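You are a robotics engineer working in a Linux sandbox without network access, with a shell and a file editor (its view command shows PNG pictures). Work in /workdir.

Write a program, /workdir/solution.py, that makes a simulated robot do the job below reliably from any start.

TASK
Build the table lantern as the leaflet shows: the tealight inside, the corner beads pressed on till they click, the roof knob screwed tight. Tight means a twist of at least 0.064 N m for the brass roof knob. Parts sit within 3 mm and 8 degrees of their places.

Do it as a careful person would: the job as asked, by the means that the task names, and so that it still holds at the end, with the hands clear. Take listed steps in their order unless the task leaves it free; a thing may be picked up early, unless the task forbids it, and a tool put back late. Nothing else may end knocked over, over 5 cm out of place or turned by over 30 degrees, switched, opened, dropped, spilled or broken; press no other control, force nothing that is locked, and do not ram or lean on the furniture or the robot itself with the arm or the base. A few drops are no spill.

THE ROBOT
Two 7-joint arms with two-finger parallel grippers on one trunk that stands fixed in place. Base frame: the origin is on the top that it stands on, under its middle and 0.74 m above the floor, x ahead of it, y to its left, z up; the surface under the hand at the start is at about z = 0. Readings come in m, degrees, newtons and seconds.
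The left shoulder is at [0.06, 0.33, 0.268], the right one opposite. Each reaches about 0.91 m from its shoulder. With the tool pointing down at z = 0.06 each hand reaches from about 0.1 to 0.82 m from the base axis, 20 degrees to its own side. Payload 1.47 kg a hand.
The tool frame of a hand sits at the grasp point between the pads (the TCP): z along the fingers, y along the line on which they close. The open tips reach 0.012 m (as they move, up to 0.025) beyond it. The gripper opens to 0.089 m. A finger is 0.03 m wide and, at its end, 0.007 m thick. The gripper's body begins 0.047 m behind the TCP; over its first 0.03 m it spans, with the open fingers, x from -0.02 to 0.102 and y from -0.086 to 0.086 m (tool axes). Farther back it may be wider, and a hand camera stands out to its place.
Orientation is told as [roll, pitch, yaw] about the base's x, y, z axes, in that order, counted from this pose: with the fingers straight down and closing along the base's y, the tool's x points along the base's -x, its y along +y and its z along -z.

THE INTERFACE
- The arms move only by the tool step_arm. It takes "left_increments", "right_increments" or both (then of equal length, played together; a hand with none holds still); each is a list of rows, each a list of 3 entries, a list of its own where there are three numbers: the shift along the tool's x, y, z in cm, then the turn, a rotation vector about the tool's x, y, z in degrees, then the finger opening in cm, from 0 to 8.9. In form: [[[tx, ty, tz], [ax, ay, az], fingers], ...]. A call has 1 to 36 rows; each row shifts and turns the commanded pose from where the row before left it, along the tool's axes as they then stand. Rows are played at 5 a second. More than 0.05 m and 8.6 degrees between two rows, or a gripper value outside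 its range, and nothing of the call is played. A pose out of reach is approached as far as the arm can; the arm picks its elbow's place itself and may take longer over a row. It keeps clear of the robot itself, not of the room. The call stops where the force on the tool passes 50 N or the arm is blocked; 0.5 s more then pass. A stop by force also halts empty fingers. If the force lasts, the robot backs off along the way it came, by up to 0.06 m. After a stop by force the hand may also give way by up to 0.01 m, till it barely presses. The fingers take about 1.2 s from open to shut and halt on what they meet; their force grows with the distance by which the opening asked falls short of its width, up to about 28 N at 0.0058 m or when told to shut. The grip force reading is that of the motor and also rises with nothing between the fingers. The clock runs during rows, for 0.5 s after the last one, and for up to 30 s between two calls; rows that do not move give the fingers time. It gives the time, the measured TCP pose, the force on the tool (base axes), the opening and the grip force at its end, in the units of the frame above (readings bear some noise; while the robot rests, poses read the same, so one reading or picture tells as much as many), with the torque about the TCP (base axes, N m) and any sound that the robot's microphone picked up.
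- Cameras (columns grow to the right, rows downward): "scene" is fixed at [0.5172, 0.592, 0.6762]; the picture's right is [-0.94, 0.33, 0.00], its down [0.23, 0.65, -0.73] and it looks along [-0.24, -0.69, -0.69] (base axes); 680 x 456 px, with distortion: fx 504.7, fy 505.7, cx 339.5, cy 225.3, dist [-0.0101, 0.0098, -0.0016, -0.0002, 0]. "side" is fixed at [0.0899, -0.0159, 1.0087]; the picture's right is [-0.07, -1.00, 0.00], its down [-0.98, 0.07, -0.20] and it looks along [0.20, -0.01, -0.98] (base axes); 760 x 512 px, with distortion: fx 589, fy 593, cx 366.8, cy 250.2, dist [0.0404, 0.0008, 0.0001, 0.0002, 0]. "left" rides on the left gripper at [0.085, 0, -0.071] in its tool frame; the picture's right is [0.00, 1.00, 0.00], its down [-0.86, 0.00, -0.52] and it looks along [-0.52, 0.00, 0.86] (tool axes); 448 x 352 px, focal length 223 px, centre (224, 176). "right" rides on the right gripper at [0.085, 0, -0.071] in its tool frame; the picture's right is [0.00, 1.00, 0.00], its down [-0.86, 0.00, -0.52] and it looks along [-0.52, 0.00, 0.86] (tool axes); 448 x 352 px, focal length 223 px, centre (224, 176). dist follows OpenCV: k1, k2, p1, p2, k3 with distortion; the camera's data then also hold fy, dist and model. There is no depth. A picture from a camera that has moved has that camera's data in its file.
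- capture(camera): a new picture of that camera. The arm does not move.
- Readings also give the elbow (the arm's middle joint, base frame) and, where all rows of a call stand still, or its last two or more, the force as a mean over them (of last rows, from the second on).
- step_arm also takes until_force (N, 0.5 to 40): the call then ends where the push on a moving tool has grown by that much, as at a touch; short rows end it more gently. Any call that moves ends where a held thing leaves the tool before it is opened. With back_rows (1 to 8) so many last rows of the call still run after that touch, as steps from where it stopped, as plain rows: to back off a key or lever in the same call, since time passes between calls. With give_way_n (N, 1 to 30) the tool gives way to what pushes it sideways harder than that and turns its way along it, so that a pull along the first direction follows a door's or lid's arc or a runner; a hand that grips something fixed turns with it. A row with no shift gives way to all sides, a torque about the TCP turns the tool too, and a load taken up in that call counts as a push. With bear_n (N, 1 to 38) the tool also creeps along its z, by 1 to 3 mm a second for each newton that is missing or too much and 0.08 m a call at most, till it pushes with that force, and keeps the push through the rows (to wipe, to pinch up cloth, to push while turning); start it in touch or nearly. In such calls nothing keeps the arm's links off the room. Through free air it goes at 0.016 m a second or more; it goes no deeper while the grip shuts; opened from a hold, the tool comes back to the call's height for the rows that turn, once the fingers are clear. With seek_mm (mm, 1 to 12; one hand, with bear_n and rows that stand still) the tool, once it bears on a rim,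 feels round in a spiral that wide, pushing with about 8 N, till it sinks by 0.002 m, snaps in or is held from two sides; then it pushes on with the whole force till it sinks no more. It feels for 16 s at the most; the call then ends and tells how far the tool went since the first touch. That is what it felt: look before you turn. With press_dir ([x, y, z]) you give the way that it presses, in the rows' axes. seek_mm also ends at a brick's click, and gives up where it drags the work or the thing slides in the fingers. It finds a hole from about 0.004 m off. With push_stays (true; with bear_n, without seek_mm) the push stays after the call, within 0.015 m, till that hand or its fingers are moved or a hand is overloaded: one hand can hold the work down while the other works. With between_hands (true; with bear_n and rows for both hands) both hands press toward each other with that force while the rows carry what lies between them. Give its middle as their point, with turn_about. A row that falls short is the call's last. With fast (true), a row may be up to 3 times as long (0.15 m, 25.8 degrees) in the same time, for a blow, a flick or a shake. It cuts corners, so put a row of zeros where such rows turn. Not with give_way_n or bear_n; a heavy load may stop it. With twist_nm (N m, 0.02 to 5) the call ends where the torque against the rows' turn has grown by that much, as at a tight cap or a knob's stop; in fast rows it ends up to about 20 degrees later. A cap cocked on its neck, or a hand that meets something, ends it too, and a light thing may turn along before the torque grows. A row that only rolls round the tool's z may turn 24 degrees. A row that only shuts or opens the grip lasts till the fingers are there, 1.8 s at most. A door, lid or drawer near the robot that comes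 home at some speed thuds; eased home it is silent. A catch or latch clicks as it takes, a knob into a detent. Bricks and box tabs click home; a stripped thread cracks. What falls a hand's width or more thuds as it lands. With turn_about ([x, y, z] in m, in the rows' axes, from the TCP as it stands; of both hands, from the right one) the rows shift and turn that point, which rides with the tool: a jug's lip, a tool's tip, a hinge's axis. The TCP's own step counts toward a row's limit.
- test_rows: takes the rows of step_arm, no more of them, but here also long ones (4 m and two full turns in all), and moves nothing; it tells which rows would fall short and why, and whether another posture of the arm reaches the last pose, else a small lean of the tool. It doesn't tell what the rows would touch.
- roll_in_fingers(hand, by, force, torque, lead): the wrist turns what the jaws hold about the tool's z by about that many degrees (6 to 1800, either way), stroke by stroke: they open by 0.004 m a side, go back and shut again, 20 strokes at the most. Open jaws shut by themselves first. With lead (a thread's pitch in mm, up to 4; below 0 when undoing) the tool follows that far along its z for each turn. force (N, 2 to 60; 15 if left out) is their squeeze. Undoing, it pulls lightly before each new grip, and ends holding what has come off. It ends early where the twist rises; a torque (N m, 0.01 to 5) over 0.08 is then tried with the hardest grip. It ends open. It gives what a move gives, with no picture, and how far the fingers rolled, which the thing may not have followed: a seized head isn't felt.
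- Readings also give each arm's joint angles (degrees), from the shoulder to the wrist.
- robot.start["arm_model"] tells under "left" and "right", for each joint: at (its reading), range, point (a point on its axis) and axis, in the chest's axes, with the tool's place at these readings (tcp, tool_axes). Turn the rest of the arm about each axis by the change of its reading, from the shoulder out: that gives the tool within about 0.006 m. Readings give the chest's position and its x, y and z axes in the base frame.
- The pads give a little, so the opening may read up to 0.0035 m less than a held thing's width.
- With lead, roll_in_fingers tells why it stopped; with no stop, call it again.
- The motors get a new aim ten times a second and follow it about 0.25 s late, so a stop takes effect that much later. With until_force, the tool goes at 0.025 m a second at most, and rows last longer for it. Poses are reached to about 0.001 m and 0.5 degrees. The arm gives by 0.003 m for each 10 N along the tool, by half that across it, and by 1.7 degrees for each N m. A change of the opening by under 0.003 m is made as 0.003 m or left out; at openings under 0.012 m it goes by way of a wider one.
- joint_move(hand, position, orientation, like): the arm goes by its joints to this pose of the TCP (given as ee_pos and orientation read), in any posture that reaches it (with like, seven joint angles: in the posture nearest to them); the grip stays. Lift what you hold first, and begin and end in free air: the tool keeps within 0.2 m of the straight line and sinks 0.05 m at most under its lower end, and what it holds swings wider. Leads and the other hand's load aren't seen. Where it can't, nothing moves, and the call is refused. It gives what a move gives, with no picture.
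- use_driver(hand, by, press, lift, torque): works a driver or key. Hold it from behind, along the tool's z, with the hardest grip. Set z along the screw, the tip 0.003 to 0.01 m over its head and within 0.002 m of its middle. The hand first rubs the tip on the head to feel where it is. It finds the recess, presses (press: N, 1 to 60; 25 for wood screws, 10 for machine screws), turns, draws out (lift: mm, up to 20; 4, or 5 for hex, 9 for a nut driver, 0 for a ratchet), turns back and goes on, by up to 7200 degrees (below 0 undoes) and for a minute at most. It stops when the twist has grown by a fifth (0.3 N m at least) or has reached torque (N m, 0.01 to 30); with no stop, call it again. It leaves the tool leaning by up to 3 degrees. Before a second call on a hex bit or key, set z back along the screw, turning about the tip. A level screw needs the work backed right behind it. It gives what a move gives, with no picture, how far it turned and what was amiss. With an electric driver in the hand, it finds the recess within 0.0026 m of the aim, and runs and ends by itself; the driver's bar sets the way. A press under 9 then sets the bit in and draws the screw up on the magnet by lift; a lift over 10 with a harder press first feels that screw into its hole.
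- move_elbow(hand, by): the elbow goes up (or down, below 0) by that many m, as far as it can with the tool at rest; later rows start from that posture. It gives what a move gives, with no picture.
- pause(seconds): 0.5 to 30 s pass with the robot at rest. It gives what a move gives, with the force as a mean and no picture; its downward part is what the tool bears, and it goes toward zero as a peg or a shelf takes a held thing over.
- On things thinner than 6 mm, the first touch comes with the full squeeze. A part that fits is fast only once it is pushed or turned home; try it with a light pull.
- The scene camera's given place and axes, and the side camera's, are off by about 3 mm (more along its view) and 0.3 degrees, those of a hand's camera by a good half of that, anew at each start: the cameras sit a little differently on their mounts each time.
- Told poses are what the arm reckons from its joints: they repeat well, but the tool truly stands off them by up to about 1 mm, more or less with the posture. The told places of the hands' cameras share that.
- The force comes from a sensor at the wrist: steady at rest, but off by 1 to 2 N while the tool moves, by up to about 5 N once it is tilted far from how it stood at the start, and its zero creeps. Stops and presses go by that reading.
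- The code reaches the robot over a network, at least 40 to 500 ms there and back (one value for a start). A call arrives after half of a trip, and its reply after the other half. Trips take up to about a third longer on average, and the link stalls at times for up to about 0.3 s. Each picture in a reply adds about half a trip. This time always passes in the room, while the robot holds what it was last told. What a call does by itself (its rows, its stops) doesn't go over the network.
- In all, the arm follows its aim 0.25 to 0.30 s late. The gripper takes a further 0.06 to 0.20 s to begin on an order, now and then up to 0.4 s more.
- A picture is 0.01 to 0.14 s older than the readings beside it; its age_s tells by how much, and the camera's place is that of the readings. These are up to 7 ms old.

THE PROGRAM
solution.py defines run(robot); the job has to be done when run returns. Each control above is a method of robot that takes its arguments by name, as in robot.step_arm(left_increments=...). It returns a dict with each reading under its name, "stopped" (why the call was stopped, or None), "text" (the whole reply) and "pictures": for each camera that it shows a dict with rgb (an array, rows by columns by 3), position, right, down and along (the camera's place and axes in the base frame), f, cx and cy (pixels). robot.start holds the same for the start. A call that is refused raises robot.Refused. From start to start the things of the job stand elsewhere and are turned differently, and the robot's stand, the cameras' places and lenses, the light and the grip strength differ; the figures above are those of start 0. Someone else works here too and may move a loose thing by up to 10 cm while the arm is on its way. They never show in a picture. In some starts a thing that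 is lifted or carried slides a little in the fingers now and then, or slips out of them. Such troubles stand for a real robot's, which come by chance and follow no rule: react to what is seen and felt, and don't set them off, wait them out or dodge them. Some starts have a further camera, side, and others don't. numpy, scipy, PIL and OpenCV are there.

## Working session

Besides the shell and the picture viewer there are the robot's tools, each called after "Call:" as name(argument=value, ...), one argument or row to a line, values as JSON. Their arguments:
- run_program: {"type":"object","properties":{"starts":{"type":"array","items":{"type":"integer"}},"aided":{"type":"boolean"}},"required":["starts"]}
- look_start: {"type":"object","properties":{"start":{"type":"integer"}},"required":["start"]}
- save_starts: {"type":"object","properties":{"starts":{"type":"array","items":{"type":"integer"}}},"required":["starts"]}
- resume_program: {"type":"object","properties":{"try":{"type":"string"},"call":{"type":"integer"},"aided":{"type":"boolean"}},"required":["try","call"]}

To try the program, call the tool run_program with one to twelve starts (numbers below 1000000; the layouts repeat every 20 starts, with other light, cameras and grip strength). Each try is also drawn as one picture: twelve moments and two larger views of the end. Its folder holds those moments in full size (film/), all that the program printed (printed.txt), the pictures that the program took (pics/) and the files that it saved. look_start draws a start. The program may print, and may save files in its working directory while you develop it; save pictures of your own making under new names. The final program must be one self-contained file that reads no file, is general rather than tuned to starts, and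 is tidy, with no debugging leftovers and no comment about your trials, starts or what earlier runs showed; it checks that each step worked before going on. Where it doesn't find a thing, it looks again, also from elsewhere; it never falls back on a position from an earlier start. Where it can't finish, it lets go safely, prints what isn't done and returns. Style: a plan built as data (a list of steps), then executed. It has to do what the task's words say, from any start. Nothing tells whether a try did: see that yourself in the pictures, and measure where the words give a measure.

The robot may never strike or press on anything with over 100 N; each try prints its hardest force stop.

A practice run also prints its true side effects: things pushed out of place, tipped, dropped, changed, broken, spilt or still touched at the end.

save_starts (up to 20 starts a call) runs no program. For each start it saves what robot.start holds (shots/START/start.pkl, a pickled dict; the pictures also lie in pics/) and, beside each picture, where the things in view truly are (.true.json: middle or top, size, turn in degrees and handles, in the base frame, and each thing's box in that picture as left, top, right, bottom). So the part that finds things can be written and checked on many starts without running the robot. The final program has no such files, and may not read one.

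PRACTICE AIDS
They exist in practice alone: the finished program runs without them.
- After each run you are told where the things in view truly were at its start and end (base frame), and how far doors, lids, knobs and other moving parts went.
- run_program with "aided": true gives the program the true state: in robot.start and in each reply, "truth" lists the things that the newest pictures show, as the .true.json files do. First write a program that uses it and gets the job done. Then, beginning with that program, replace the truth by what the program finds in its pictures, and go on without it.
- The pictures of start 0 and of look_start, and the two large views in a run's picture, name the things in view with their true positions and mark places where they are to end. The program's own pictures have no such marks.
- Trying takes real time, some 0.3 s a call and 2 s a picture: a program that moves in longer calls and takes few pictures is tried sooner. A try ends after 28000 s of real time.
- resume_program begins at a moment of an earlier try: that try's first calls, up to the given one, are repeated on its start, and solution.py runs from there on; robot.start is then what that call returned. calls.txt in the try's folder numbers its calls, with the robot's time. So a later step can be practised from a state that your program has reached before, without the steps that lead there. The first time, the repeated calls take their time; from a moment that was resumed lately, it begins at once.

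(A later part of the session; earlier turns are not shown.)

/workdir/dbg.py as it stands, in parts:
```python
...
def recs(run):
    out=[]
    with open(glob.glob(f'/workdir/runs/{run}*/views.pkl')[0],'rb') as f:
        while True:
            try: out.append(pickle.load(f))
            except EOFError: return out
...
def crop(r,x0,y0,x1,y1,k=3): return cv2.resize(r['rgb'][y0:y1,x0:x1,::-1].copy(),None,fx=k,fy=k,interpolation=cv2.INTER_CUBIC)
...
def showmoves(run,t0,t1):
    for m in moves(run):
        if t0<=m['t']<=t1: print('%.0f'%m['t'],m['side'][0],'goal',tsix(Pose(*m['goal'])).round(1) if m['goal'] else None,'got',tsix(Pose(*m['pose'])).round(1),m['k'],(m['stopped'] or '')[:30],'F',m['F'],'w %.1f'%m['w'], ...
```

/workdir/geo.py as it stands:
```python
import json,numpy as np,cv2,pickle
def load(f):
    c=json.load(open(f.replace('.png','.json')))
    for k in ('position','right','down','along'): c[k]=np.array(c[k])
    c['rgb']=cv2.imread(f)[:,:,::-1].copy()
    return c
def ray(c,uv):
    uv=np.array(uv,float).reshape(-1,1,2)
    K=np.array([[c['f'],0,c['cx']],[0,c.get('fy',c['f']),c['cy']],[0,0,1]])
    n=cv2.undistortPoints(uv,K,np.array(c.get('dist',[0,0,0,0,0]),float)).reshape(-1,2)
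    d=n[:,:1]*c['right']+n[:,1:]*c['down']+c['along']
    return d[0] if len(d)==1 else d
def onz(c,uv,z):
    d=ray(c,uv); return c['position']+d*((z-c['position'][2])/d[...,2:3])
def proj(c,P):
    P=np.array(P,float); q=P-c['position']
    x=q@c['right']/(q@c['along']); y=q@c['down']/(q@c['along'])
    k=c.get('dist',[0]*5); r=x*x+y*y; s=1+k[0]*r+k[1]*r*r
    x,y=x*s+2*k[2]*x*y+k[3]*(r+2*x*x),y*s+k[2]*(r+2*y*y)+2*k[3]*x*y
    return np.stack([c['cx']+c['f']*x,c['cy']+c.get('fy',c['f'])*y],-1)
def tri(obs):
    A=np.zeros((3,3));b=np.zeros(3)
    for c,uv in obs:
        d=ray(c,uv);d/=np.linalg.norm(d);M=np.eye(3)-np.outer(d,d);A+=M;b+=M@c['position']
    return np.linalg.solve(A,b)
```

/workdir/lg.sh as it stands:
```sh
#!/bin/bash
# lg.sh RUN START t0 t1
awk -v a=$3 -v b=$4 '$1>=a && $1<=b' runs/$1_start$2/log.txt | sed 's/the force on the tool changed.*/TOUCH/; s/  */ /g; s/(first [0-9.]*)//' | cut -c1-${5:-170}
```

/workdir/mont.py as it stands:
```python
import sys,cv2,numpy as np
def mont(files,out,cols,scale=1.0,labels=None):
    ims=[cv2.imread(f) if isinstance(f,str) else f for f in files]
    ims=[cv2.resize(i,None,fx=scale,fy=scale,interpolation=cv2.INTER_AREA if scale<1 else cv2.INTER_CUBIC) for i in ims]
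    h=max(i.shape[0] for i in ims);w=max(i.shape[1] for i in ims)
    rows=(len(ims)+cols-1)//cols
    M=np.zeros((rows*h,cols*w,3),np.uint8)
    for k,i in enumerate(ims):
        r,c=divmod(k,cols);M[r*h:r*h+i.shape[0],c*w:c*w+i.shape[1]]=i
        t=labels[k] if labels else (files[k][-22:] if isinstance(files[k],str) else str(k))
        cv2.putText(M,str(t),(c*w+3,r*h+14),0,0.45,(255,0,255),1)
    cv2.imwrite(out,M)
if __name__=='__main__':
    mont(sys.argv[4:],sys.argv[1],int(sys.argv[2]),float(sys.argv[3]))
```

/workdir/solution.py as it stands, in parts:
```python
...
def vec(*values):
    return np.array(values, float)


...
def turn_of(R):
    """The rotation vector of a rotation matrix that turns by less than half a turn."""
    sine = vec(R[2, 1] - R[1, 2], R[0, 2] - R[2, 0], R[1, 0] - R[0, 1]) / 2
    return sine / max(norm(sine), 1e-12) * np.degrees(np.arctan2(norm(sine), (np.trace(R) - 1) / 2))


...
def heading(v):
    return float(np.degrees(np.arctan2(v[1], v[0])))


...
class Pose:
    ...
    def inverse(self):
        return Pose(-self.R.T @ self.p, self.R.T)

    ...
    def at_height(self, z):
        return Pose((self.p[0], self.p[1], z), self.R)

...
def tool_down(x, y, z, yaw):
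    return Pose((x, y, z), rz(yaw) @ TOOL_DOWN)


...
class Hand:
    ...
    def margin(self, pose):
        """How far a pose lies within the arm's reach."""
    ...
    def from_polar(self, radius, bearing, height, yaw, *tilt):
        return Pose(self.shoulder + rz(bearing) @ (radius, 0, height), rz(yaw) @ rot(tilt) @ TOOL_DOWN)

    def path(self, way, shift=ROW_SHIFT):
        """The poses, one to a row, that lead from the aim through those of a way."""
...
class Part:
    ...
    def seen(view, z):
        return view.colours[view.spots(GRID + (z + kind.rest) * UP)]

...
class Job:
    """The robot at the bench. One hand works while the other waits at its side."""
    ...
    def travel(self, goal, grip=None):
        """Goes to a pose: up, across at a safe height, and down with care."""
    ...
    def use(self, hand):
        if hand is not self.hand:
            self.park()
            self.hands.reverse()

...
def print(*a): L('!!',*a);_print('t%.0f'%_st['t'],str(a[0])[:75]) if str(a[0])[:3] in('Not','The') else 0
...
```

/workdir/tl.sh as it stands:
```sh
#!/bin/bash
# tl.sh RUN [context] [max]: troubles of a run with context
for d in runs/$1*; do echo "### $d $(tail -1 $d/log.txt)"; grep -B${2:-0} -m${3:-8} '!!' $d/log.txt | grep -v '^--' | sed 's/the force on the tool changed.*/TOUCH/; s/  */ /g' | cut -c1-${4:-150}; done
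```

```bash
cd /workdir && ./lg.sh 025 1 660 770; echo; ./lg.sh 025 4 325 385; echo; ./lg.sh 025 7 785 990
```

```text
 667 look 59 r [393. 78. 180.] yaw -162 tilt 0 q7 10/32 elb 509 w 16.8
 667 held [-1.34 -0.17 1.45 0.01 6.05 0. ] share 0.74  
 667 lantern [334.55 38.04 -0.36 -0.18 0.01 -11.57] share 0.79  
 675 look 60 r [395. 81. 180.] yaw -132 tilt 6 q7 -17/3 elb 502 w 16.8
 675 held [-2.06 -0.17 2.19 0.01 -5.88 0.01] share 0.86  
 675 lantern [334.59 37.74 -0.39 -0.12 -0.05 -11.52] share 0.82  
 683 look 61 r [394. 80. 184.] yaw -102 tilt 0 q7 -43/-27 elb 524 w 16.8
 683 held [ 0.03 -0.37 0.48 0.03 3.03 0.04] share 0.88  
 683 lantern [335. 38.01 -0.34 -0.05 -0.05 -11.56] share 0.93  
 683 host shift [0. 0. 0.] 0.9228187919463087
 687 lower 5.2 off [-0.53 0.09] F [-0.3, 0.6, -0.1] () stop
 689 lower 3.3 off [0.17 1.39] F [-0.6, 0.8, -0.1] (8.0,) stop
 693 == bead 1 pressed till it clicks
 693 look 62 r [395. 81. 201.] yaw -102 tilt 3 q7 -41/-27 elb 523 w 31.5
 693 lantern [335.08 37.72 -0.3 -0.09 -0.09 -11.62] share 0.93  
 700 text heard: snap
 700 bear 12 [394.4 77.1 162.2] yaw -101.7 twist 0.01 [-1.8, -1.2, 12.1]
 702 bear 1 [393.6 76.2 162.6] yaw -101.6 twist 0.0 [0.1, 1.7, 2.6]
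 703 == bead 2 onto its rod
 715 look 63 r [343. -97. 128.] yaw 120 tilt 10 q7 103/99 elb 552 w 31.9
 715 part bead [1.21 2.99 0. ] share 0.82  
 721 look 64 r [344. -93. 30.] yaw 120 tilt 10 q7 62/100 elb 549 w 31.9
 721 part bead [ 0.6 -0.29 0. ] share 0.64  
 735 look 65 r [291. 98. 182.] yaw 169 tilt 10 q7 55/73 elb 545 w 16.8
 735 held [-1.91 0.53 2.36 -0.04 -6.21 0.11] share 0.89  
 735 lantern [334.69 38.28 -0.3 0. 0.01 -11.45] share 0.82  
 737 look 66 r [291. 98. 185.] yaw 169 tilt 4 q7 61/73 elb 550 w 16.8
 737 held [-0.2 0.09 0.04 -0.01 -6.03 0.01] share 0.89  
 737 lantern [334.71 38.33 -0.35 -0.03 -0.04 -11.43] share 0.76  
 739 look 67 r [290. 98. 185.] yaw 169 tilt 2 q7 68/73 elb 553 w 16.8
 739 held [-0.52 -0.03 0.77 0. -5.7 -0. ] share 0.86  
 739 lantern [334.7 38.17 -0.46 0.01 -0.02 -11.51] share 0.80  
 739 host shift [0. 0. 0.] 0.7990654205607477
 744 lower 4.5 off [-0.64 0.14] F [0.0, 1.1, -0.8] () stop
 745 lower 1.9 off [0.36 0.84] F [0.0, 0.9, 0.0] (8.0,) stop
 749 == bead 2 pressed till it clicks
 749 look 68 r [289. 98. 203.] yaw 169 tilt 8 q7 78/73 elb 557 w 31.5
 749 lantern [334.65 38.45 -0.18 0. -0.02 -11.57] share 0.82  
 756 bear 12 [295.9 98.6 156.5] yaw -191.2 twist 0.0 [-0.3, 0.2, 12.0]
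 759 bear 22 [295.9 98.5 156.4] yaw -191.3 twist 0.0 [0.0, -0.5, 20.6]
 762 bear 31 [295.9 98.4 156.4] yaw -191.3 twist 0.01 [-0.4, 0.0, 30.7]
 764 bear 38 [295.9 98.2 156.3] yaw -191.3 twist 0.0 [-0.5, 0.0, 37.1]
 766 bear 1 [291.9 92.3 156.5] yaw -191.2 twist 0.01 [0.5, 1.2, 2.8]
 767 !! bead 2 pressed till it clicks: the bead did not click

 332 look 30 r [ 472. -114. 212.] yaw -88 tilt 10 q7 -57/-64 elb 557 w 36.3
 332 part post [ 0.04 -0.08 0.31] share 0.97  
 338 look 31 r [ 473. -115. 113.] yaw -88 tilt 10 q7 -58/-65 elb 544 w 36.3
 338 part post [ 0. -0.11 -0.25] share 0.97  
 343 text stopped in row 3 (right hand): the held thing left the tool; the commanded pose is now the measured one
 343 !! post 3 onto its rod: stopped in row 3 (right hand): the held thing left the tool; the commanded pose is now the measured one
 348 look 32 r [ 473. -112. 308.] yaw -92 tilt 0 q7 -60/-60 elb 563 w 88.8
 354 look 33 r [ 473. -111. 308.] yaw 148 tilt 0 q7 60/60 elb 563 w 88.8
 354 find post []
 359 look 34 r [230. -19. 380.] yaw -120 tilt 0 q7 2/1 elb 558 w 88.8
 362 look 35 r [ 231. -250. 380.] yaw -120 tilt 0 q7 -14/-35 elb 470 w 88.8
 366 look 36 r [ 230. -480. 380.] yaw -120 tilt 0 q7 -41/-102 elb 392 w 88.8
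 380 look 37 l [230. 130. 381.] yaw 120 tilt 0 q7 -3/-10 elb 523 w 88.8
 384 look 38 l [ 230. -100. 380.] yaw 120 tilt 0 q7 9/8 elb 563 w 88.8
 384 find post []

 788 look 79 r [399. -10. 184.] yaw 178 tilt 20 q7 37/46 elb 539 w 15.6
 788 held [-0.39 0.56 -0.07 -0.05 -6.02 0.1 ] share 0.95  
 788 lantern [350.79 43.52 0.6 0.11 0.08 -2.51] share 0.87  
 790 look 80 r [398. -8. 184.] yaw 177 tilt 14 q7 39/46 elb 548 w 15.6
 790 held [-0.18 -0.21 0.1 0.02 -6.03 -0.03] share 0.91  
 790 lantern [350.78 43.62 0.55 0.06 0.08 -2.4 ] share 0.86  
 791 look 81 r [396. -9. 185.] yaw 178 tilt 8 q7 42/46 elb 554 w 15.6
 791 held [-2.29 0.04 2.61 -0. 6.3 0.01] share 1.00  
 791 lantern [350.9 43.36 0.72 0.08 -0.01 -2.43] share 0.87  
 791 host shift [ 0. 0. -0.] 0.8656716417910447
 795 lower 6.3 off [0.38 0.15] F [1.3, 0.7, -0.5] () stop
 796 lower 5.4 off [ 0.68 -0.15] F [0.9, 0.3, -0.8] (8.0,) stop
 799 look 82 r [401. -9. 186.] yaw 178 tilt 14 q7 39/46 elb 547 w 15.6
 799 held [-0.2 0.28 -2.17 -0.03 6.14 0.03] share 1.00  
 799 lantern [350.64 43.35 0.58 0.1 0.09 -2.55] share 0.87  
 801 look 83 r [402. -9. 184.] yaw 178 tilt 21 q7 36/46 elb 538 w 15.6
 801 held [ 0.85 -0.27 -0.62 0.02 0.12 -0.03] share 1.00  
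 801 lantern [351.13 43.56 0.46 0.09 -0.08 -2.51] share 0.87  
 801 host shift [0. 0. 0.] 0.8657718120805369
 805 lower 3.7 off [0.1 0.04] F [1.1, 0.7, 0.2] () stop
 808 == bead 4 pressed till it clicks
 808 look 84 r [401. -9. 202.] yaw 178 tilt 20 q7 37/46 elb 541 w 31.5
 808 lantern [351.05 43.44 0.4 0.07 -0.04 -2.39] share 0.89  
 815 bear 12 [399.5 -7. 167.4] yaw -182.4 twist 0.01 [-0.3, 0.9, 12.8]
 817 bear 22 [399.7 -6.1 166.7] yaw -182.4 twist 0.02 [-0.8, -0.6, 21.5]
 820 bear 31 [399.8 -5.9 166.6] yaw -182.4 twist 0.03 [-0.3, -0.5, 31.3]
 822 bear 38 [400.1 -5.9 166.5] yaw -182.4 twist 0.02 [-0.9, -0.6, 38.2]
 824 bear 1 [395.3 -10.6 167.6] yaw -182.5 twist 0.01 [1.9, 0.8, 4.2]
 825 !! bead 4 pressed till it clicks: the bead did not click
 829 == bead 4 pressed till it clicks
 829 look 85 r [394. -11. 260.] yaw 178 tilt 0 q7 46/46 elb 563 w 14.1
 829 lantern [350.55 42.32 0.63 -0.11 0.05 -2.65] share 0.85  
 838 bear 12 [398.8 -9.1 162.9] yaw -182.5 twist 0.01 [-0.5, -0.3, 11.4]
 840 text heard: snap
 840 bear 22 [398.5 -9.5 161.9] yaw -182.5 twist 0.01 [-0.4, -1.2, 21.8]
 842 bear 1 [396.3 -11.8 162.2] yaw -182.5 twist 0.01 [1.5, 0.2, 1.9]
 843 == roof onto the frame
 852 look 86 r [ 292. -309. 162.] yaw 127 tilt 1 q7 61/59 elb 505 w 44.1
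 852 part roof [-1.64 -0.59 -0.3 ] share 1.00  
 858 look 87 r [ 290. -311. 62.] yaw 126 tilt 0 q7 61/59 elb 548 w 44.1
 858 part roof [-0.19 -0.27 0.02] share 0.91  
 872 look 88 r [351. 43. 208.] yaw 148 tilt 0 q7 85/85 elb 559 w 23.6
 872 held [ 0.81 0.3 -2.2 -0.04 -0.47 0. ] share 0.93  
 872 lantern [351.01 41.96 0.2 0.01 0.07 -3.26] share 0.76  
 872 host shift [ 0.07 -0.02 0.01] 0.6352941176470588
 876 lower 1.9 off [-0.07 0.78] F [0.6, -0.2, -0.5] () stop
 880 == knob screwed tight
 893 look 89 r [236. 11. 131.] yaw -0 tilt 20 q7 -94/-117 elb 564 w 35.5
 893 part knob [2.03 3.06 0. ] share 1.00  
 898 look 90 r [240. 14. 31.] yaw -0 tilt 20 q7 -64/-117 elb 552 w 35.5
 898 part knob [ 0.18 -0.03 0. ] share 0.89  
 915 look 91 r [160. 80. 61.] yaw -30 tilt 20 q7 -38/-74 elb 536 w 19.9
 915 held [ 0.49 -0.12 -0.99 0.01 6.35 -0.02] share 1.00  
 919 !! knob screwed tight: the arm fell short
 920 == knob screwed tight
 924 look 92 r [352. 44. 226.] yaw -93 tilt 26 q7 -19/-35 elb 522 w 19.9
 924 held [ 0.94 -0.03 -0.74 0. 6.13 -0.01] share 0.89  
 924 lantern [350.79 42.77 0.54 0.01 -0.02 -3.04] share 0.98  
 926 look 93 r [351. 45. 226.] yaw -93 tilt 32 q7 -18/-34 elb 505 w 19.9
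 926 held [-0.02 -0.21 0.09 0. 2.99 -0.05] share 0.93  
 926 lantern [350.87 43.34 0.86 0.03 0.01 -2.97] share 0.94  
 928 look 94 r [351. 46. 226.] yaw -93 tilt 35 q7 -17/-35 elb 497 w 19.9
 928 held [ 0.02 -0.16 -0.07 0. -5.99 -0.04] share 0.89  
 928 lantern [350.6 42.93 0.52 0.01 0.01 -3.04] share 0.88  
 928 host shift [-0.17 -0.37 0.08] 0.717391304347826
 932 lower 5.1 off [-0.15 0.45] F [0.1, 0.7, -0.2] () stop
 934 look 95 r [352. 44. 226.] yaw -123 tilt 29 q7 4/-5 elb 503 w 19.9
 934 held [-0.47 0.24 -0.07 -0.01 -2.89 0.06] share 0.96  
 934 lantern [351.05 43.03 0.47 0.01 -0.02 -2.95] share 0.92  
 936 look 96 r [351. 44. 226.] yaw -123 tilt 27 q7 3/-5 elb 511 w 19.9
 936 held [ 0.17 0.18 -0.46 -0.01 -5.77 0.04] share 0.93  
 936 lantern [350.9 42.83 0.47 -0.01 0.05 -3.02] share 0.95  
 937 look 97 r [350. 42. 226.] yaw -123 tilt 21 q7 2/-5 elb 529 w 19.9
 937 held [ 0.12 0.31 -0.17 -0.01 6.03 0.07] share 1.00  
 937 lantern [350.91 42.62 0.53 -0.05 0.05 -3.02] share 0.95  
 937 host shift [-0.61 -0.22 0.05] 0.8809523809523809
 941 lower 5.3 off [-0.28 0.22] F [0.0, 0.1, -0.2] () stop
 943 look 98 r [351. 44. 225.] yaw -123 tilt 27 q7 3/-5 elb 510 w 19.9
 943 held [-0.18 -0.35 -0.53 0.01 -2.93 -0.08] share 0.96  
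 943 lantern [350.83 42.85 0.47 -0.01 0.06 -2.98] share 0.93  
 945 look 99 r [350. 42. 225.] yaw -123 tilt 24 q7 3/-5 elb 521 w 19.9
 945 held [ 0.16 0.2 0.12 -0. -0.01 0.04] share 0.96  
 945 lantern [350.78 42.6 0.55 0. 0.05 -3.03] share 0.96  
 945 host shift [-0.62 -0.1 0.05] 0.8596491228070176
 949 lower 5.1 off [-0.03 0.23] F [-0.1, 0.7, 0.1] () stop
 951 look 100 r [351. 43. 225.] yaw -123 tilt 24 q7 3/-5 elb 520 w 19.9
 951 held [-0.03 0.06 -0.05 -0. -2.89 0.01] share 0.96  
 951 lantern [351.08 42.66 0.52 -0.03 0.04 -2.98] share 0.98  
 953 look 101 r [349. 41. 225.] yaw -123 tilt 21 q7 2/-5 elb 528 w 19.9
 953 held [ 0.14 0.16 0.13 -0. 3.06 0.04] share 1.00  
 953 lantern [351.1 42.54 0.52 -0.04 0.05 -2.98] share 0.95  
 955 look 102 r [350. 42. 226.] yaw -123 tilt 24 q7 3/-5 elb 520 w 19.9
 955 held [ 0.29 -0.35 -0.1 0.01 0.02 -0.08] share 0.93  
 955 lantern [351.14 42.83 0.47 -0.01 0.03 -3.02] share 0.98  
 955 host shift [-0.63 -0.07 0.05] 0.8869565217391304
 958 lower 4.5 off [-0.16 0.16] F [0.1, 0.9, -2.1] () stop
 961 look 103 r [350. 43. 226.] yaw -123 tilt 24 q7 3/-5 elb 520 w 19.9
 961 held [ 0.02 -0.01 -0.05 0. 6.01 -0. ] share 0.89  
 961 lantern [350.57 42.18 0.41 0.12 0.02 -3.03] share 0.59  
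 963 look 104 r [351. 42. 224.] yaw -123 tilt 30 q7 4/-5 elb 501 w 19.9
 963 held [-0.55 -0.04 -0.29 0. -5.9 -0.01] share 0.96  
 963 lantern [350.78 42.39 0.31 0.12 -0.01 -3.02] share 0.62  
 964 look 105 r [351. 42. 224.] yaw -123 tilt 24 q7 3/-5 elb 519 w 19.9
 964 held [-0.69 0.13 0.01 -0. -2.94 0.03] share 0.89  
 964 lantern [350.68 42.34 0.48 0.11 0.01 -3.05] share 0.60  
 964 host shift [0. 0. 0.] 0.058823529411764705
 968 lower 7.2 off [-0.04 0.63] F [0.2, 0.8, -2.2] () stop
 970 look 106 r [351. 41. 225.] yaw -123 tilt 21 q7 2/-5 elb 527 w 19.9
 970 held [ 1.87 0.09 -1.17 -0. 3.13 0.02] share 0.93  
 970 lantern [351.2 42.65 0.51 0.05 0.03 -2.82] share 0.62  
 972 look 107 r [350. 41. 225.] yaw -123 tilt 24 q7 2/-5 elb 520 w 19.9
 972 held [-0.05 -0.12 0.05 -0. -0.01 -0.03] share 0.93  
 972 lantern [351.17 42.78 0.52 0.12 0.01 -2.81] share 0.59  
 972 host shift [0. 0. 0.] 0.05825242718446602
 975 lower 6.4 off [-0.2 0.49] F [0.9, 1.0, -1.8] () stop
 978 look 108 r [350. 40. 224.] yaw -123 tilt 24 q7 2/-5 elb 520 w 19.6
 978 held [-0.45 -0.09 -1.36 0. -5.78 -0.02] share 0.89  
 978 lantern [350.74 41.88 0.62 0.15 0.03 -3.23] share 0.58  
 980 look 109 r [349. 38. 224.] yaw -124 tilt 19 q7 2/-4 elb 535 w 19.6
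 980 held [-0.81 0. 0.43 0. -0.06 0. ] share 0.89  
 980 lantern [350.6 41.59 0.44 0.06 0.02 -3.28] share 0.64  
 980 host shift [0. 0. 0.] 0.032
 983 lower 6.2 off [0.09 0.61] F [0.4, 0.7, 0.2] () stop
 984 !! knob screwed tight: the knob does not go in
 987 == knob screwed tight
 989 look 110 r [349. 39. 223.] yaw -124 tilt 19 q7 2/-4 elb 535 w 19.6
 989 held [ 0.22 -0.13 -0.21 0. 0.03 -0.03] share 0.86  
 989 lantern [350.6 41.99 0.31 0.14 0.01 -3.13] share 0.59  
 989 host shift [0. 0. 0.] 0.03305785123966942
```

```bash
cd /workdir && ./lg.sh 025 4 384 470 | head -30; for s in 1 4 5 6 7; do echo "# $s"; awk '/==/{n=$3" "$4} /held \[/{if(n!~/bead|knob/) print n, $0} /lower/{if(n!~/bead|knob/) print "      ",$2,$3}' runs/025_start$s/log.txt | sed 's/  */ /g; s/(first [0-9.]*)//; s/held//; s/share//' | awk '/lower/{printf " %s",$2;next}{printf "\n%s",$0}'; echo; done
```

```text
 384 look 38 l [ 230. -100. 380.] yaw 120 tilt 0 q7 9/8 elb 563 w 88.8
 384 find post []
 390 look 39 l [399. 130. 380.] yaw 60 tilt 0 q7 -83/-89 elb 562 w 88.8
 395 look 40 l [ 400. -100. 380.] yaw 60 tilt 0 q7 -71/-68 elb 533 w 88.8
 409 look 41 r [400. -20. 380.] yaw -60 tilt 0 q7 -79/-77 elb 563 w 88.8
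 413 look 42 r [ 401. -250. 380.] yaw -60 tilt 0 q7 -114/-107 elb 555 w 88.8
 417 look 43 r [ 400. -480. 380.] yaw -60 tilt 0 q7 -142/-144 elb 561 w 88.8
 417 find post [[466.0, -131.0, 18.0]]
 417 == post 3 onto its rod
 424 look 44 r [ 464. -126. 215.] yaw -72 tilt 30 q7 -53/-81 elb 554 w 36.3
 424 part post [ -0.59 0.41 -94.94] share 0.94  
 429 look 45 r [ 465. -129. 213.] yaw -77 tilt 20 q7 -57/-77 elb 558 w 36.3
 429 part post [-0.06 -0.25 -0.92] share 0.93  
 436 look 46 r [ 465. -129. 114.] yaw -78 tilt 20 q7 -46/-76 elb 541 w 36.3
 436 part post [-0.06 0.03 0.81] share 0.95  
 444 look 47 r [ 212. -359. 256.] yaw -176 tilt 20 q7 -25/-15 elb 490 w 20.1
 444 held [-0.28 0.17 0.16 -0.13 0.15 0.22] share 0.86  
 444 lantern [ 258.43 -305.36 -0.15 -0.08 -0.14 4.44] share 0.98  
 444 host shift [0. 0. 0.] 0.9829059829059829
 453 lower -0.0 off [-0.15 0.33] F [0.4, -0.9, 1.0] () stop
 457 == post 4 onto its rod
 465 look 48 r [ 479. -165. 210.] yaw -88 tilt 0 q7 -72/-71 elb 563 w 36.3
 465 part post [ 0.1 5.06 -89.58] share 1.00  
 467 look 49 r [ 474. -166. 210.] yaw -87 tilt 0 q7 -73/-71 elb 563 w 36.3
 467 part post [0.07 0.02 0.23] share 1.00  
# 1

dish into 128  [-0.03 -0.37 1.11 0.03 0.67 0. ]  0.84   1.6
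tealight into 174  [-0.81 0.06 1.54 -0.02 1.89 0.02]  0.89   -1.0
tealight into 216  [-1.35 -0.48 2.64 0.14 -2.5 0. ]  0.82  
tealight into 218  [-0.41 0.22 -0.2 -0.03 2.17 -0.01]  0.82  
tealight into 220  [ 0.32 -0.11 -0.07 0.05 -0.45 0.01]  0.82   -2.1
post 1 295  [-0.33 -0.75 -0.08 -0.16 0.32 -0.07]  0.99   -0.4
post 2 342  [-0.97 -0.49 -0.15 -0.23 0.21 -0.12]  0.98   -0.4
post 3 382  [-0.21 -0.07 0.24 0.07 0.34 -0.03]  0.88   -0.9
post 4 427  [-0.41 0.47 0.16 -0.06 0.35 0.03]  0.98   -0.4
blue panel 466  [-0.24 0.54 -0.7 -0.18 0.06 0.3 ]  0.96   0.5
green panel 513  [-0.33 0.06 0.35 -0.13 -0.23 0.14]  0.83   -0.3
yellow panel 550  [-0.58 -0.48 0.74 0.18 -0.23 -0.2 ]  0.92   -0.6
red panel 587  [-0.45 -0.6 0.54 -0.09 -0.12 -0.48]  0.96   -0.3
frame onto 628  [-0.13 -0.96 0.35 -0.13 -0.09 0.07]  0.93   0.2
# 4

dish into 109  [-0.22 -0.25 0.66 0.06 -0.26 0. ]  0.92   -0.6
tealight into 150  [-1.78 -0.63 1.48 0.16 1.17 0.01]  0.95  
tealight into 163  [ 1.01 0.39 0.22 -0.1 -2.09 -0.02]  0.97  
tealight into 176  [-0.34 -0.73 -0.35 0.18 2.21 0.03]  0.90   -0.9
post 1 216  [-1.48 0.17 0.3 0.18 0.24 -0.04]  0.97   -0.4
post 2 291  [-0.7 -0.47 0.16 -0.43 0.45 -0.05]  0.92   -1.0
post 3 444  [-0.28 0.17 0.16 -0.13 0.15 0.22]  0.86   -0.0
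post 4 482  [ 0.11 0.61 0.42 0.25 -0.02 0.1 ]  0.95   -0.2
blue panel 518  [ 0.09 0.24 -0.22 0.04 0.31 0.14]  0.94   -0.2
green panel 551  [ 2.61 -0.26 -0.38 0.09 -0.89 -0.32]  1.00   6.4 6.1
green panel 566  [ 0.32 -0.03 -0.62 -0.04 -0.6 -0.03]  1.00   7.0 6.9
green panel 580  [-0.86 0.06 1.2 0.01 -0.28 -0.06]  1.00   5.4 5.3
green panel 595  [-2.05 0.32 4.96 -0.07 0.28 0.11]  0.93  
green panel 597  [ 0.16 -0.08 0.2 0.06 -0.05 -0.2 ]  1.00   -0.4
yellow panel 632  [-3.93 0.35 -0.76 -0.25 4.55 -0.18]  0.89  
yellow panel 634  [ 4.67 0.21 0.51 -0.04 -4.35 -0.33]  0.94  
yellow panel 635  [-0.28 -0.07 -0.42 0.15 -0.1 -0.13]  0.98   0.4
red panel 672  [ 2.88 0.18 5.2 -0.01 -2.6 -0.01]  0.98  
red panel 673  [ 0.11 0.19 -0.61 -0.09 0.1 -0.08]  0.95   0.6
frame onto 710  [-0.58 0.14 -0.84 0.05 -0.19 -0.08]  0.94   0.7
# 5

dish into 111  [-0.28 0.11 1.47 -0.02 -0.9 -0. ]  0.95   -0.6
tealight into 152  [-1.52 0.06 4.61 -0.01 -2.75 -0. ]  0.86  
tealight into 154  [ 0.06 0.52 -0.19 -0.14 0.86 -0.02]  0.97   6.5 -1.9
post 1 187  [-1.21 0.17 1.36 -0.21 0.57 0.28]  0.91   -1.7
post 2 276  [-0.19 0.39 0.88 0.61 0.3 -0.04]  0.91   -0.7
post 3 318  [-0.85 -0.1 1.09 0.13 0.99 0.08]  0.93   -0.6
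post 4 362  [-0.02 0.64 0.81 0.17 0.41 0.07]  0.95   -1.0
blue panel 400  [ 0.5 0.07 -0.43 0.05 0.08 -0.2 ]  0.96   0.4
green panel 443  [-0.67 -0.5 0.07 -0.15 0.05 -0.41]  0.89   0.1
yellow panel 478  [-0.36 -0.26 0.47 -0.04 0.13 -0.15]  0.97   -0.7
red panel 514  [-0.84 0.23 0.04 -0.12 -0.03 0.38]  0.95   -0.3
frame onto 556  [-0.15 -0.06 0.08 -0.12 0.07 -0.05]  0.76   -0.3
# 6

dish into 114  [-0.4 0.23 1.13 -0.01 -0.99 -0. ]  0.87   -0.4
tealight into 152  [-2.88 0.32 3.16 -0.05 2.56 0. ]  0.95  
tealight into 153  [ 1.06 -0.11 -0.24 0.04 -3.07 0.01]  0.92  
tealight into 155  [ 0.19 -0.03 0.31 0.01 -2.39 0. ]  0.93   -1.6
post 1 232  [-2.89 -0.65 2.8 -0.07 3.48 -0.12]  0.93  
post 1 234  [ 0.77 0.25 -0.13 -0.02 0.23 -0.02]  0.91   -1.4
post 2 270  [-2.04 -0.28 1.62 -0.22 0.38 0.12]  0.92  
post 2 272  [-0.56 -0.24 0.61 -0.04 0.53 0.05]  0.95   115.5 -2.1
post 3 316  [-0.25 0.34 1.02 -0.09 0.44 0.21]  0.95   -0.9
post 4 357  [-0.61 0.07 0.63 -0.3 -0.02 0.39]  0.96   -1.0
blue panel 395  [-0.07 0.21 4.27 0.16 0.1 0.09]  0.98  
blue panel 397  [ 0.15 -0.16 0.07 0.04 -0.04 -0.17]  0.96   -0.1
green panel 439  [-0.3 -0.33 0.22 0.09 0.04 -0.06]  0.98   -0.0
yellow panel 477  [-0.02 0.14 3.08 0.13 -0.04 -0.02]  0.96   0.6
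red panel 514  [-0.45 0.15 2.61 0.01 -0.05 -0.24]  0.97   1.0
# 7

dish into 114  [ 0.05 -0.27 0.2 0.03 -0.13 0.01]  0.89   -0.7
tealight into 152  [-0.19 -0.55 0.71 0.12 -2. 0.01]  0.79  
tealight into 154  [-0.57 -0.2 0.58 -0. 0.38 0.01]  0.90   -1.7
post 1 184  [ 0.12 -1.06 -0.09 -0.54 1.03 0.15]  0.95   1.9
post 2 262  [-0.39 -0.67 0.58 -0.35 0.4 -0.07]  0.96   -0.8
post 3 299  [-1.3 -0.58 0.79 0.13 0.58 -0.2 ]  0.89   -1.7
post 4 348  [-0.46 0.18 0.55 -0.08 0.32 0.08]  0.94   -1.1
blue panel 386  [-0.18 -0.04 0.14 -0.07 -0.06 0.02]  0.96   0.2
green panel 430  [ 0.7 -0.36 0.23 -0.03 0.17 -0.34]  0.88   -1.0
yellow panel 465  [-0.1 0.24 -0.57 0.04 -0.08 0.24]  0.98   0.1
red panel 503  [-0.26 -0.13 -0.03 0.22 -0.24 -0.2 ]  0.98   -0.6
frame onto 540  [-0.97 0.36 -0.34 -0.08 -0.04 0.08]  0.95   0.5
roof onto 872  [ 0.81 0.3 -2.2 -0.04 -0.47 0. ]  0.93   1.9
```

```bash
cd /workdir && ./lg.sh 025 6 200 290; ./lg.sh 025 4 535 680 | grep -v -e lantern -e host; cat > t.py <<'E'
from dbg import *
showmoves('025_start4',338,345)
E
python t.py | sed 's/  */ /g'
```

```text
 201 look 20 l [346. 11. 177.] yaw -93 tilt 0 q7 131/135 elb 563 w 88.7
 201 lantern [347. 11.67 -0.34 -0.04 0.03 -0.11] share 0.93  [ 1.08 1.54 -2.53 0.05 -0.05 -0.06] 
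 209 look 21 l [475. 272. 210.] yaw 179 tilt 0 q7 6/7 elb 566 w 36.0
 209 part post [ 1.67 -0.7 -179.47] share 0.99  
 216 look 22 l [476. 274. 210.] yaw 90 tilt 0 q7 -82/-82 elb 566 w 36.0
 216 part post [-0.36 0.3 -0.64] share 1.00  
 223 look 23 l [476. 274. 109.] yaw 90 tilt 0 q7 -83/-83 elb 560 w 36.0
 223 part post [-0.1 -0.24 0.19] share 0.95  
 232 look 24 l [398. 62. 251.] yaw 180 tilt 0 q7 35/38 elb 565 w 20.1
 232 held [-2.89 -0.65 2.8 -0.07 3.48 -0.12] share 0.93  
 232 lantern [347.12 11.61 0.1 -0.03 0.01 0.03] share 0.98  
 234 look 25 l [402. 62. 254.] yaw -180 tilt 4 q7 34/38 elb 565 w 20.1
 234 held [ 0.77 0.25 -0.13 -0.02 0.23 -0.02] share 0.91  
 234 lantern [346.79 11.57 -0.11 0. -0.02 -0.07] share 0.98  
 234 host shift [0. 0. 0.] 0.9819819819819819
 243 lower -1.4 off [ 0.56 -0.56] F [-0.5, 1.0, 0.9] () stop
 247 == post 2 onto its rod
 254 look 26 l [475. 218. 210.] yaw 89 tilt 0 q7 -76/-76 elb 565 w 36.3
 254 part post [ 1.99 -0.94 -90.22] share 0.98  
 256 look 27 l [476. 220. 210.] yaw 89 tilt 0 q7 -76/-76 elb 565 w 36.3
 256 part post [ 0.14 0.06 -0.04] share 0.96  
 262 look 28 l [475. 220. 110.] yaw 89 tilt 0 q7 -76/-76 elb 558 w 36.3
 262 part post [-0.29 0.04 0.41] share 0.98  
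 270 look 29 l [297. 62. 252.] yaw 179 tilt 0 q7 34/48 elb 550 w 20.1
 270 held [-2.04 -0.28 1.62 -0.22 0.38 0.12] share 0.92  
 270 lantern [347.73 11.72 -0.01 0.06 -0.03 -1.09] share 0.91  
 272 look 30 l [302. 63. 254.] yaw 179 tilt 0 q7 34/46 elb 551 w 20.1
 272 held [-0.56 -0.24 0.61 -0.04 0.53 0.05] share 0.95  
 272 lantern [347.7 11.88 -0.04 0.02 -0.07 -1.12] share 0.95  
 272 host shift [0. 0. 0.] 0.9470338983050848
 276 lower 115.5 off [0.71 0.41] F [-0.1, 0.6, 0.2] () stop
 282 lower -2.1 off [1.31 1.11] F [0.0, 0.6, 0.4] (8.0,) free
 286 == post 3 onto its rod
 537 look 55 r [ 505. -512. 199.] yaw 93 tilt 0 q7 67/65 elb 557 w 30.0
 537 part green panel [ 0.46 3.46 -1. ] share 1.00  
 543 look 56 r [ 501. -512. 99.] yaw 92 tilt 0 q7 74/65 elb 541 w 30.0
 543 part green panel [-0.25 0.52 -0.01] share 1.00  
 551 look 57 r [ 310. -302. 232.] yaw 95 tilt 0 q7 63/92 elb 468 w 2.7
 551 held [ 2.61 -0.26 -0.38 0.09 -0.89 -0.32] share 1.00  
 559 lower 6.4 off [-0.07 0.51] F [0.2, -0.1, 0.4] () stop
 560 lower 6.1 off [0.53 0.51] F [0.2, -0.5, 0.3] (8.0,) stop
 566 look 58 r [ 310. -298. 231.] yaw 94 tilt 1 q7 65/93 elb 466 w 2.7
 566 held [ 0.32 -0.03 -0.62 -0.04 -0.6 -0.03] share 1.00  
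 573 lower 7.0 off [ 0.21 -0.31] F [0.3, -0.8, 1.5] () stop
 574 lower 6.9 off [0.21 0.09] F [0.5, -0.4, 0.6] (8.0,) stop
 580 look 59 r [ 310. -296. 231.] yaw 94 tilt 1 q7 66/94 elb 465 w 2.7
 580 held [-0.86 0.06 1.2 0.01 -0.28 -0.06] share 1.00  
 588 lower 5.4 off [ 0.25 -0.72] F [0.4, -0.4, 1.2] () stop
 589 lower 5.3 off [-0.05 -1.02] F [0.5, -0.4, 0.3] (8.0,) stop
 595 look 60 r [ 310. -295. 232.] yaw 95 tilt 2 q7 66/93 elb 465 w 2.7
 595 held [-2.05 0.32 4.96 -0.07 0.28 0.11] share 0.93  
 597 look 61 r [ 312. -297. 237.] yaw 95 tilt 1 q7 65/93 elb 469 w 2.7
 597 held [ 0.16 -0.08 0.2 0.06 -0.05 -0.2 ] share 1.00  
 605 lower -0.4 off [-0.62 0.08] F [-0.1, -0.4, 1.0] () stop
 609 == yellow panel between its posts
 617 look 62 r [ 425. -520. 199.] yaw 93 tilt 0 q7 56/60 elb 565 w 30.0
 617 part yellow panel [ 3.32 4.41 -0.08] share 0.98  
 622 look 63 r [ 421. -516. 100.] yaw 93 tilt 0 q7 60/60 elb 561 w 30.0
 622 part yellow panel [ 0.72 -0.1 -0.47] share 0.98  
 632 look 64 r [ 266. -352. 232.] yaw -174 tilt 0 q7 -24/-12 elb 461 w 2.7
 632 held [-3.93 0.35 -0.76 -0.25 4.55 -0.18] share 0.89  
 634 look 65 r [ 272. -352. 230.] yaw -175 tilt 5 q7 -22/-11 elb 486 w 2.7
 634 held [ 4.67 0.21 0.51 -0.04 -4.35 -0.33] share 0.94  
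 635 look 66 r [ 266. -352. 230.] yaw -176 tilt 0 q7 -23/-10 elb 462 w 2.7
 635 held [-0.28 -0.07 -0.42 0.15 -0.1 -0.13] share 0.98  
 643 lower 0.4 off [0.76 0.38] F [0.0, -0.6, 1.2] () stop
 647 == red panel between its posts
 654 look 67 r [ 502. -402. 204.] yaw 93 tilt 30 q7 55/78 elb 554 w 30.0
 654 part red panel [ 1.04 5.02 -0.25] share 1.00  
 660 look 68 r [ 496. -402. 104.] yaw 92 tilt 30 q7 51/79 elb 539 w 30.0
 660 part red panel [-0.09 0.33 -0.02] share 0.93  
 672 look 69 r [ 211. -302. 236.] yaw -85 tilt 30 q7 -74/-84 elb 432 w 2.7
 672 held [ 2.88 0.18 5.2 -0.01 -2.6 -0.01] share 0.98  
 673 look 70 r [ 211. -303. 242.] yaw -85 tilt 27 q7 -75/-85 elb 428 w 2.7
 673 held [ 0.11 0.19 -0.61 -0.09 0.1 -0.08] share 0.95  
338 r goal [ 473.3 -114.8 112.4 0. -10. -87.8] got [ 473.2 -115.1 112.8 -0.3 -9.9 -87.6] {'until_force': 4.0} F [0.8, -0.4, 0.3] w 36.3 q [ 48 12 -18 122 -6 51 -58] [ 146. -259. 544.]
340 r goal None got [ 473.2 -115.1 113.2 0.1 -9.6 -87.6] {'grip': 0} F [0.8, 0.0, 0.3] w 20.1 q [ 48 12 -18 123 -6 51 -58] [ 144. -260. 545.]
341 r goal [ 473.2 -114.9 137.5 -0. -10. -87.8] got [ 473.6 -114.9 138.2 0.1 -9.6 -87.5] {'until_force': 20} F [0.7, -0.3, -0.4] w 20.1 q [ 48 9 -18 121 -7 55 -58] [ 136. -269. 549.]
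343 r goal [ 473.3 -114.9 260. -0. -10. -87.8] got [ 472.8 -115.1 260.9 0.1 -9.6 -87.5] {} stopped in row 3 (right hand): F [0.7, 0.1, 0.2] w 0.0 q [ 48 2 -16 109 -8 74 -58] [ 111. -296. 559.]
344 r goal None got [ 472.8 -115.2 260.4 -0. -9.7 -87.5] {'grip': 14.0} F [0.5, 0.1, 0.0] w 14.1 q [ 48 2 -16 109 -8 74 -58] [ 111. -296. 559.]
345 r goal [ 473.2 -114.9 260.3 -0. -9.9 -87.7] got [ 472.8 -115.2 260.4 -0. -9.7 -87.5] {'until_force': 25} F [0.6, 0.1, 0.0] w 14.1 q [ 48 2 -16 109 -8 74 -58] [ 111. -296. 559.]
```

```bash
cd /workdir && cat > t.py <<'E'
from dbg import *
showmoves('025_start7',802,842)
A=recs('025_start4');B=recs('025_start7');C=recs('025_start1')
mont([crop(A[32],124,60,324,260,1.5),crop(A[46],124,60,324,260,1.5),crop(B[83],174,130,274,230,3),crop(B[84],174,110,274,210,3),crop(B[85],174,80,274,180,3),crop(C[67],174,130,274,230,3),crop(C[68],174,110,274,210,3),crop(B[92],174,130,274,230,3)],'v/a.png',4,1)
E
python t.py | sed 's/  */ /g' | cut -c1-200
```

```text
803 r goal [401.4 -8.8 166.6 0.1 -20.6 177.6] got [400.9 -9. 165.7 -0. -20.5 177.7] {'until_force': 6.0} F [0.8, 0.6, -0.3] w 15.6 q [ 28 16 10 107 11 74 36] [ 170. -262. 536.]
805 r goal [401.4 -8.8 148.6 0.1 -20.6 177.6] got [401.5 -8.8 156.3 -0. -20.4 177.7] {'until_force': 4.0, 'shift': 4.5} stopped in row 4 (right hand): F [1.1, 0.7, 0.2] w 15.6 q [ 28 16 10 108 11 72 3
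806 r goal None got [401.4 -8.8 156.2 -0. -20.4 177.7] {'grip': 32} F [0.6, 0.2, -0.4] w 31.5 q [ 28 16 10 108 11 72 36] [ 173. -260. 535.]
808 r goal [401.4 -8.8 201.3 0.1 -20.6 177.6] got [401.1 -8.9 201.8 -0. -20.3 177.7] {'until_force': 6.0} F [0.5, 0.8, -0.9] w 31.5 q [ 27 14 11 104 11 79 37] [ 161. -267. 541.]
810 r goal [398.8 -8.8 187.6 0. 0. 177.6] got [398.7 -9. 187.3 -0.2 -0.3 177.6] {'grip': 0, 'until_force': 6.0} F [1.1, 0.1, -0.7] w 0.0 q [ 31 2 12 122 0 56 46] [ 107. -288. 559.]
812 r goal [398.8 -8.8 160.6 0. 0. 177.6] got [399.1 -8.3 167.7 -0.2 -0.3 177.5] {'until_force': 4.0, 'shift': 4.5} stopped in row 6 (right hand): F [0.6, 0.1, -0.2] w 0.0 q [ 31 4 12 123 -1 53 46] [ 
815 r goal None got [399.5 -7. 167.4 -0.3 0.4 177.6] {'rest': 8, 'bear_n': 12, 'give_way_n': 2} F [-0.3, 0.9, 12.8] w 0.0 q [ 32 4 12 124 -1 52 47] [ 113. -284. 557.]
817 r goal None got [399.7 -6.1 166.7 -0.6 0.8 177.6] {'rest': 8, 'bear_n': 22, 'give_way_n': 2} F [-0.8, -0.6, 21.5] w 0.0 q [ 32 3 12 124 -1 52 47] [ 113. -284. 557.]
820 r goal None got [399.8 -5.9 166.6 -0.9 1.3 177.6] {'rest': 8, 'bear_n': 31, 'give_way_n': 2} F [-0.3, -0.5, 31.3] w 0.0 q [ 32 3 12 124 -1 51 47] [ 111. -285. 558.]
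822 r goal None got [400.1 -5.9 166.5 -1.2 1.6 177.6] {'rest': 8, 'bear_n': 38, 'give_way_n': 2} F [-0.9, -0.6, 38.2] w 0.0 q [ 32 3 12 125 -1 50 47] [ 110. -286. 558.]
824 r goal None got [395.3 -10.6 167.6 -0.1 0.2 177.5] {'rest': 3, 'bear_n': 1, 'give_way_n': 2} F [1.9, 0.8, 4.2] w 0.0 q [ 31 3 12 124 -1 53 47] [ 110. -286. 558.]
825 r goal [396. -9.9 197.1 -0.5 0.6 177.6] got [393.8 -11.6 193.3 0.1 -0.2 177.5] {} F [1.2, 0.0, -0.8] w 0.0 q [ 31 1 12 122 0 58 46] [ 101. -292. 560.]
826 r goal None got [393.8 -11.3 193.5 0.1 -0.2 177.5] {'grip': 14.0} F [0.9, 0.1, -1.0] w 14.1 q [ 31 1 12 122 0 58 46] [ 101. -292. 560.]
829 r goal [394.3 -11.1 260. -0.3 0.2 177.6] got [394.2 -10.9 259.8 0.1 -0.2 177.5] {'until_force': 25} F [0.9, 0.4, -0.7] w 14.1 q [ 31 -2 12 114 1 68 46] [ 87. -300. 563.]
833 r goal [398.3 -9.7 187.9 0. 0. 177.6] got [398.1 -10. 187.9 0.1 -0.3 177.5] {'grip': 0, 'until_force': 6.0} F [0.5, 0.3, -0.7] w 0.0 q [ 31 2 13 122 0 57 46] [ 107. -289. 559.]
835 r goal [398.3 -9.7 160.9 0. 0. 177.6] got [398.3 -10. 167. 0.1 -0.3 177.5] {'until_force': 4.0, 'shift': 4.5} stopped in row 6 (right hand): F [1.4, 0.0, -0.8] w 0.0 q [ 31 4 13 123 -1 54 46] [ 11
838 r goal None got [398.8 -9.1 162.9 0.2 0.3 177.5] {'rest': 8, 'bear_n': 12, 'give_way_n': 2} F [-0.5, -0.3, 11.4] w 0.0 q [ 31 4 13 124 -2 52 47] [ 115. -283. 557.]
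840 r goal None got [398.5 -9.5 161.9 -0.2 0.7 177.5] {'rest': 8, 'bear_n': 22, 'give_way_n': 2} F [-0.4, -1.2, 21.8] w 0.0 q [ 31 4 13 124 -2 52 47] [ 113. -285. 557.]
842 r goal None got [396.3 -11.8 162.2 0.5 -0. 177.5] {'rest': 3, 'bear_n': 1, 'give_way_n': 2} F [1.5, 0.2, 1.9] w 0.0 q [ 31 4 13 124 -1 53 47] [ 113. -285. 557.]
```

View /workdir/v/a.png

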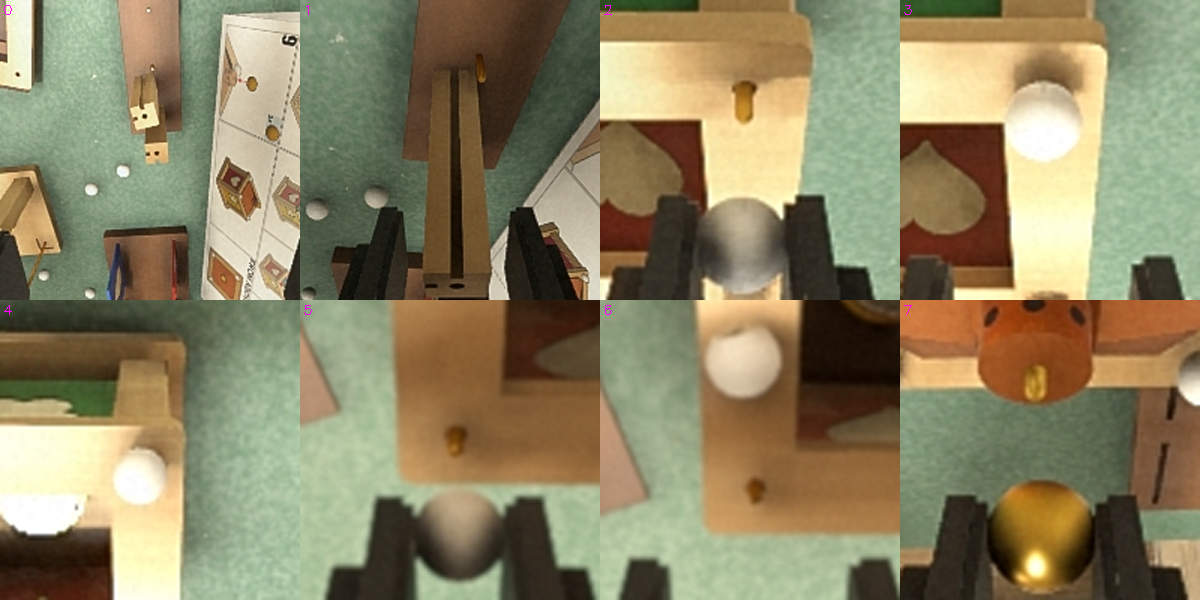

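```bash
cd /workdir && cat src/[a-g]_*.py > solution.py && cat >> solution.py <<'E'

def run(robot):
    job=Job(robot);job.use(job.hands[1]);h=job.hand
    job.travel(tool_down(350,150,300,90))
    out=open('grid.txt','w');seen=set()
    def can(way):
        poses=[h.aim]+h.path(way,200)[::1]
        poses=poses[::3]+poses[-1:]
        steps=[a.inverse()@b for a,b in zip(poses,poses[1:])]
        r=robot.test_rows(left_increments=[[(s.p/10).tolist(),turn_of(s.R).tolist(),5] for s in steps])
        ok='every row is in reach' in r['text']
        if not ok and len(seen)<6: seen.add(r['text'][:420])
        return ok
    for z in (30,130,260):
        for y in (50,0,-50,-100,-150,-200,-250,-300):
            row=''
            for x in range(100,400,20):
                g=tool_down(x,y,z,heading(vec(x,y,0)-h.shoulder)+180)
                row+='.' if h.margin(g)<0 else 'o' if can([h.from_polar(380,-45,0,135,0,0,0),g.at_height(260),g,g,g]) else 'X'
            print(z,y,row,file=out,flush=True)
    print(*seen,sep='\n',file=out,flush=True)
E
```

```text
(no output)
```

Call:
run_program(
  starts=[0],
)

```text
start 0: the program ran to its end; ended at 29 s after 361 calls; force stops 0; side effects: none; picture: runs/026_start0/film.png
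truly, at the start (base frame, m): lantern base middle [0.319, 0.032, 0.066], turned -86.0 degrees; brass tealight dish middle [0.204, -0.095, 0.007], turned -164.0 degrees; tealight middle [0.352, -0.096, 0.009], turned 9.0 degrees; grooved post middle [0.478, 0.272, 0.062], turned 95.0 degrees; grooved post middle [0.483, 0.219, 0.062], turned -175.0 degrees; grooved post middle [0.487, 0.165, 0.062], turned 95.0 degrees; grooved post middle [0.492, 0.111, 0.062], turned -175.0 degrees; red window panel middle [0.494, -0.157, 0.052], turned -90.0 degrees; yellow window panel middle [0.414, -0.273, 0.052], turned -90.0 degrees; green window panel middle [0.494, -0.273, 0.052], turned -90.0 degrees; blue window panel middle [0.414, -0.157, 0.052], turned -90.0 degrees; square frame middle [0.31, 0.222, 0.019], turned -84.0 degrees; copper roof middle [0.226, -0.233, 0.029], turned 30.0 degrees; white corner bead middle [0.499, 0.033, 0.008], turned 75.0 degrees; white corner bead middle [0.447, -0.049, 0.008], turned -39.0 degrees; white corner bead middle [0.189, 0.039, 0.008], turned 111.0 degrees
truly, at the end (base frame, m): lantern base middle [0.319, 0.032, 0.066], turned -86.0 degrees; brass tealight dish middle [0.204, -0.095, 0.007], turned -164.0 degrees; tealight middle [0.352, -0.096, 0.009], turned 9.0 degrees; grooved post middle [0.478, 0.272, 0.062], turned 95.0 degrees; grooved post middle [0.483, 0.219, 0.062], turned -175.0 degrees; grooved post middle [0.487, 0.165, 0.062], turned 95.0 degrees; grooved post middle [0.492, 0.111, 0.062], turned -175.0 degrees; red window panel middle [0.494, -0.157, 0.052], turned -90.0 degrees; yellow window panel middle [0.414, -0.273, 0.052], turned -90.0 degrees; green window panel middle [0.494, -0.273, 0.052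], turned -90.0 degrees; blue window panel middle [0.414, -0.157, 0.052], turned -90.0 degrees; square frame middle [0.31, 0.222, 0.019], turned -84.0 degrees; copper roof middle [0.226, -0.233, 0.029], turned 30.0 degrees; white corner bead middle [0.499, 0.033, 0.008], turned 75.0 degrees; white corner bead middle [0.447, -0.049, 0.008], turned -39.0 degrees; white corner bead middle [0.189, 0.039, 0.008], turned 111.0 degrees
```

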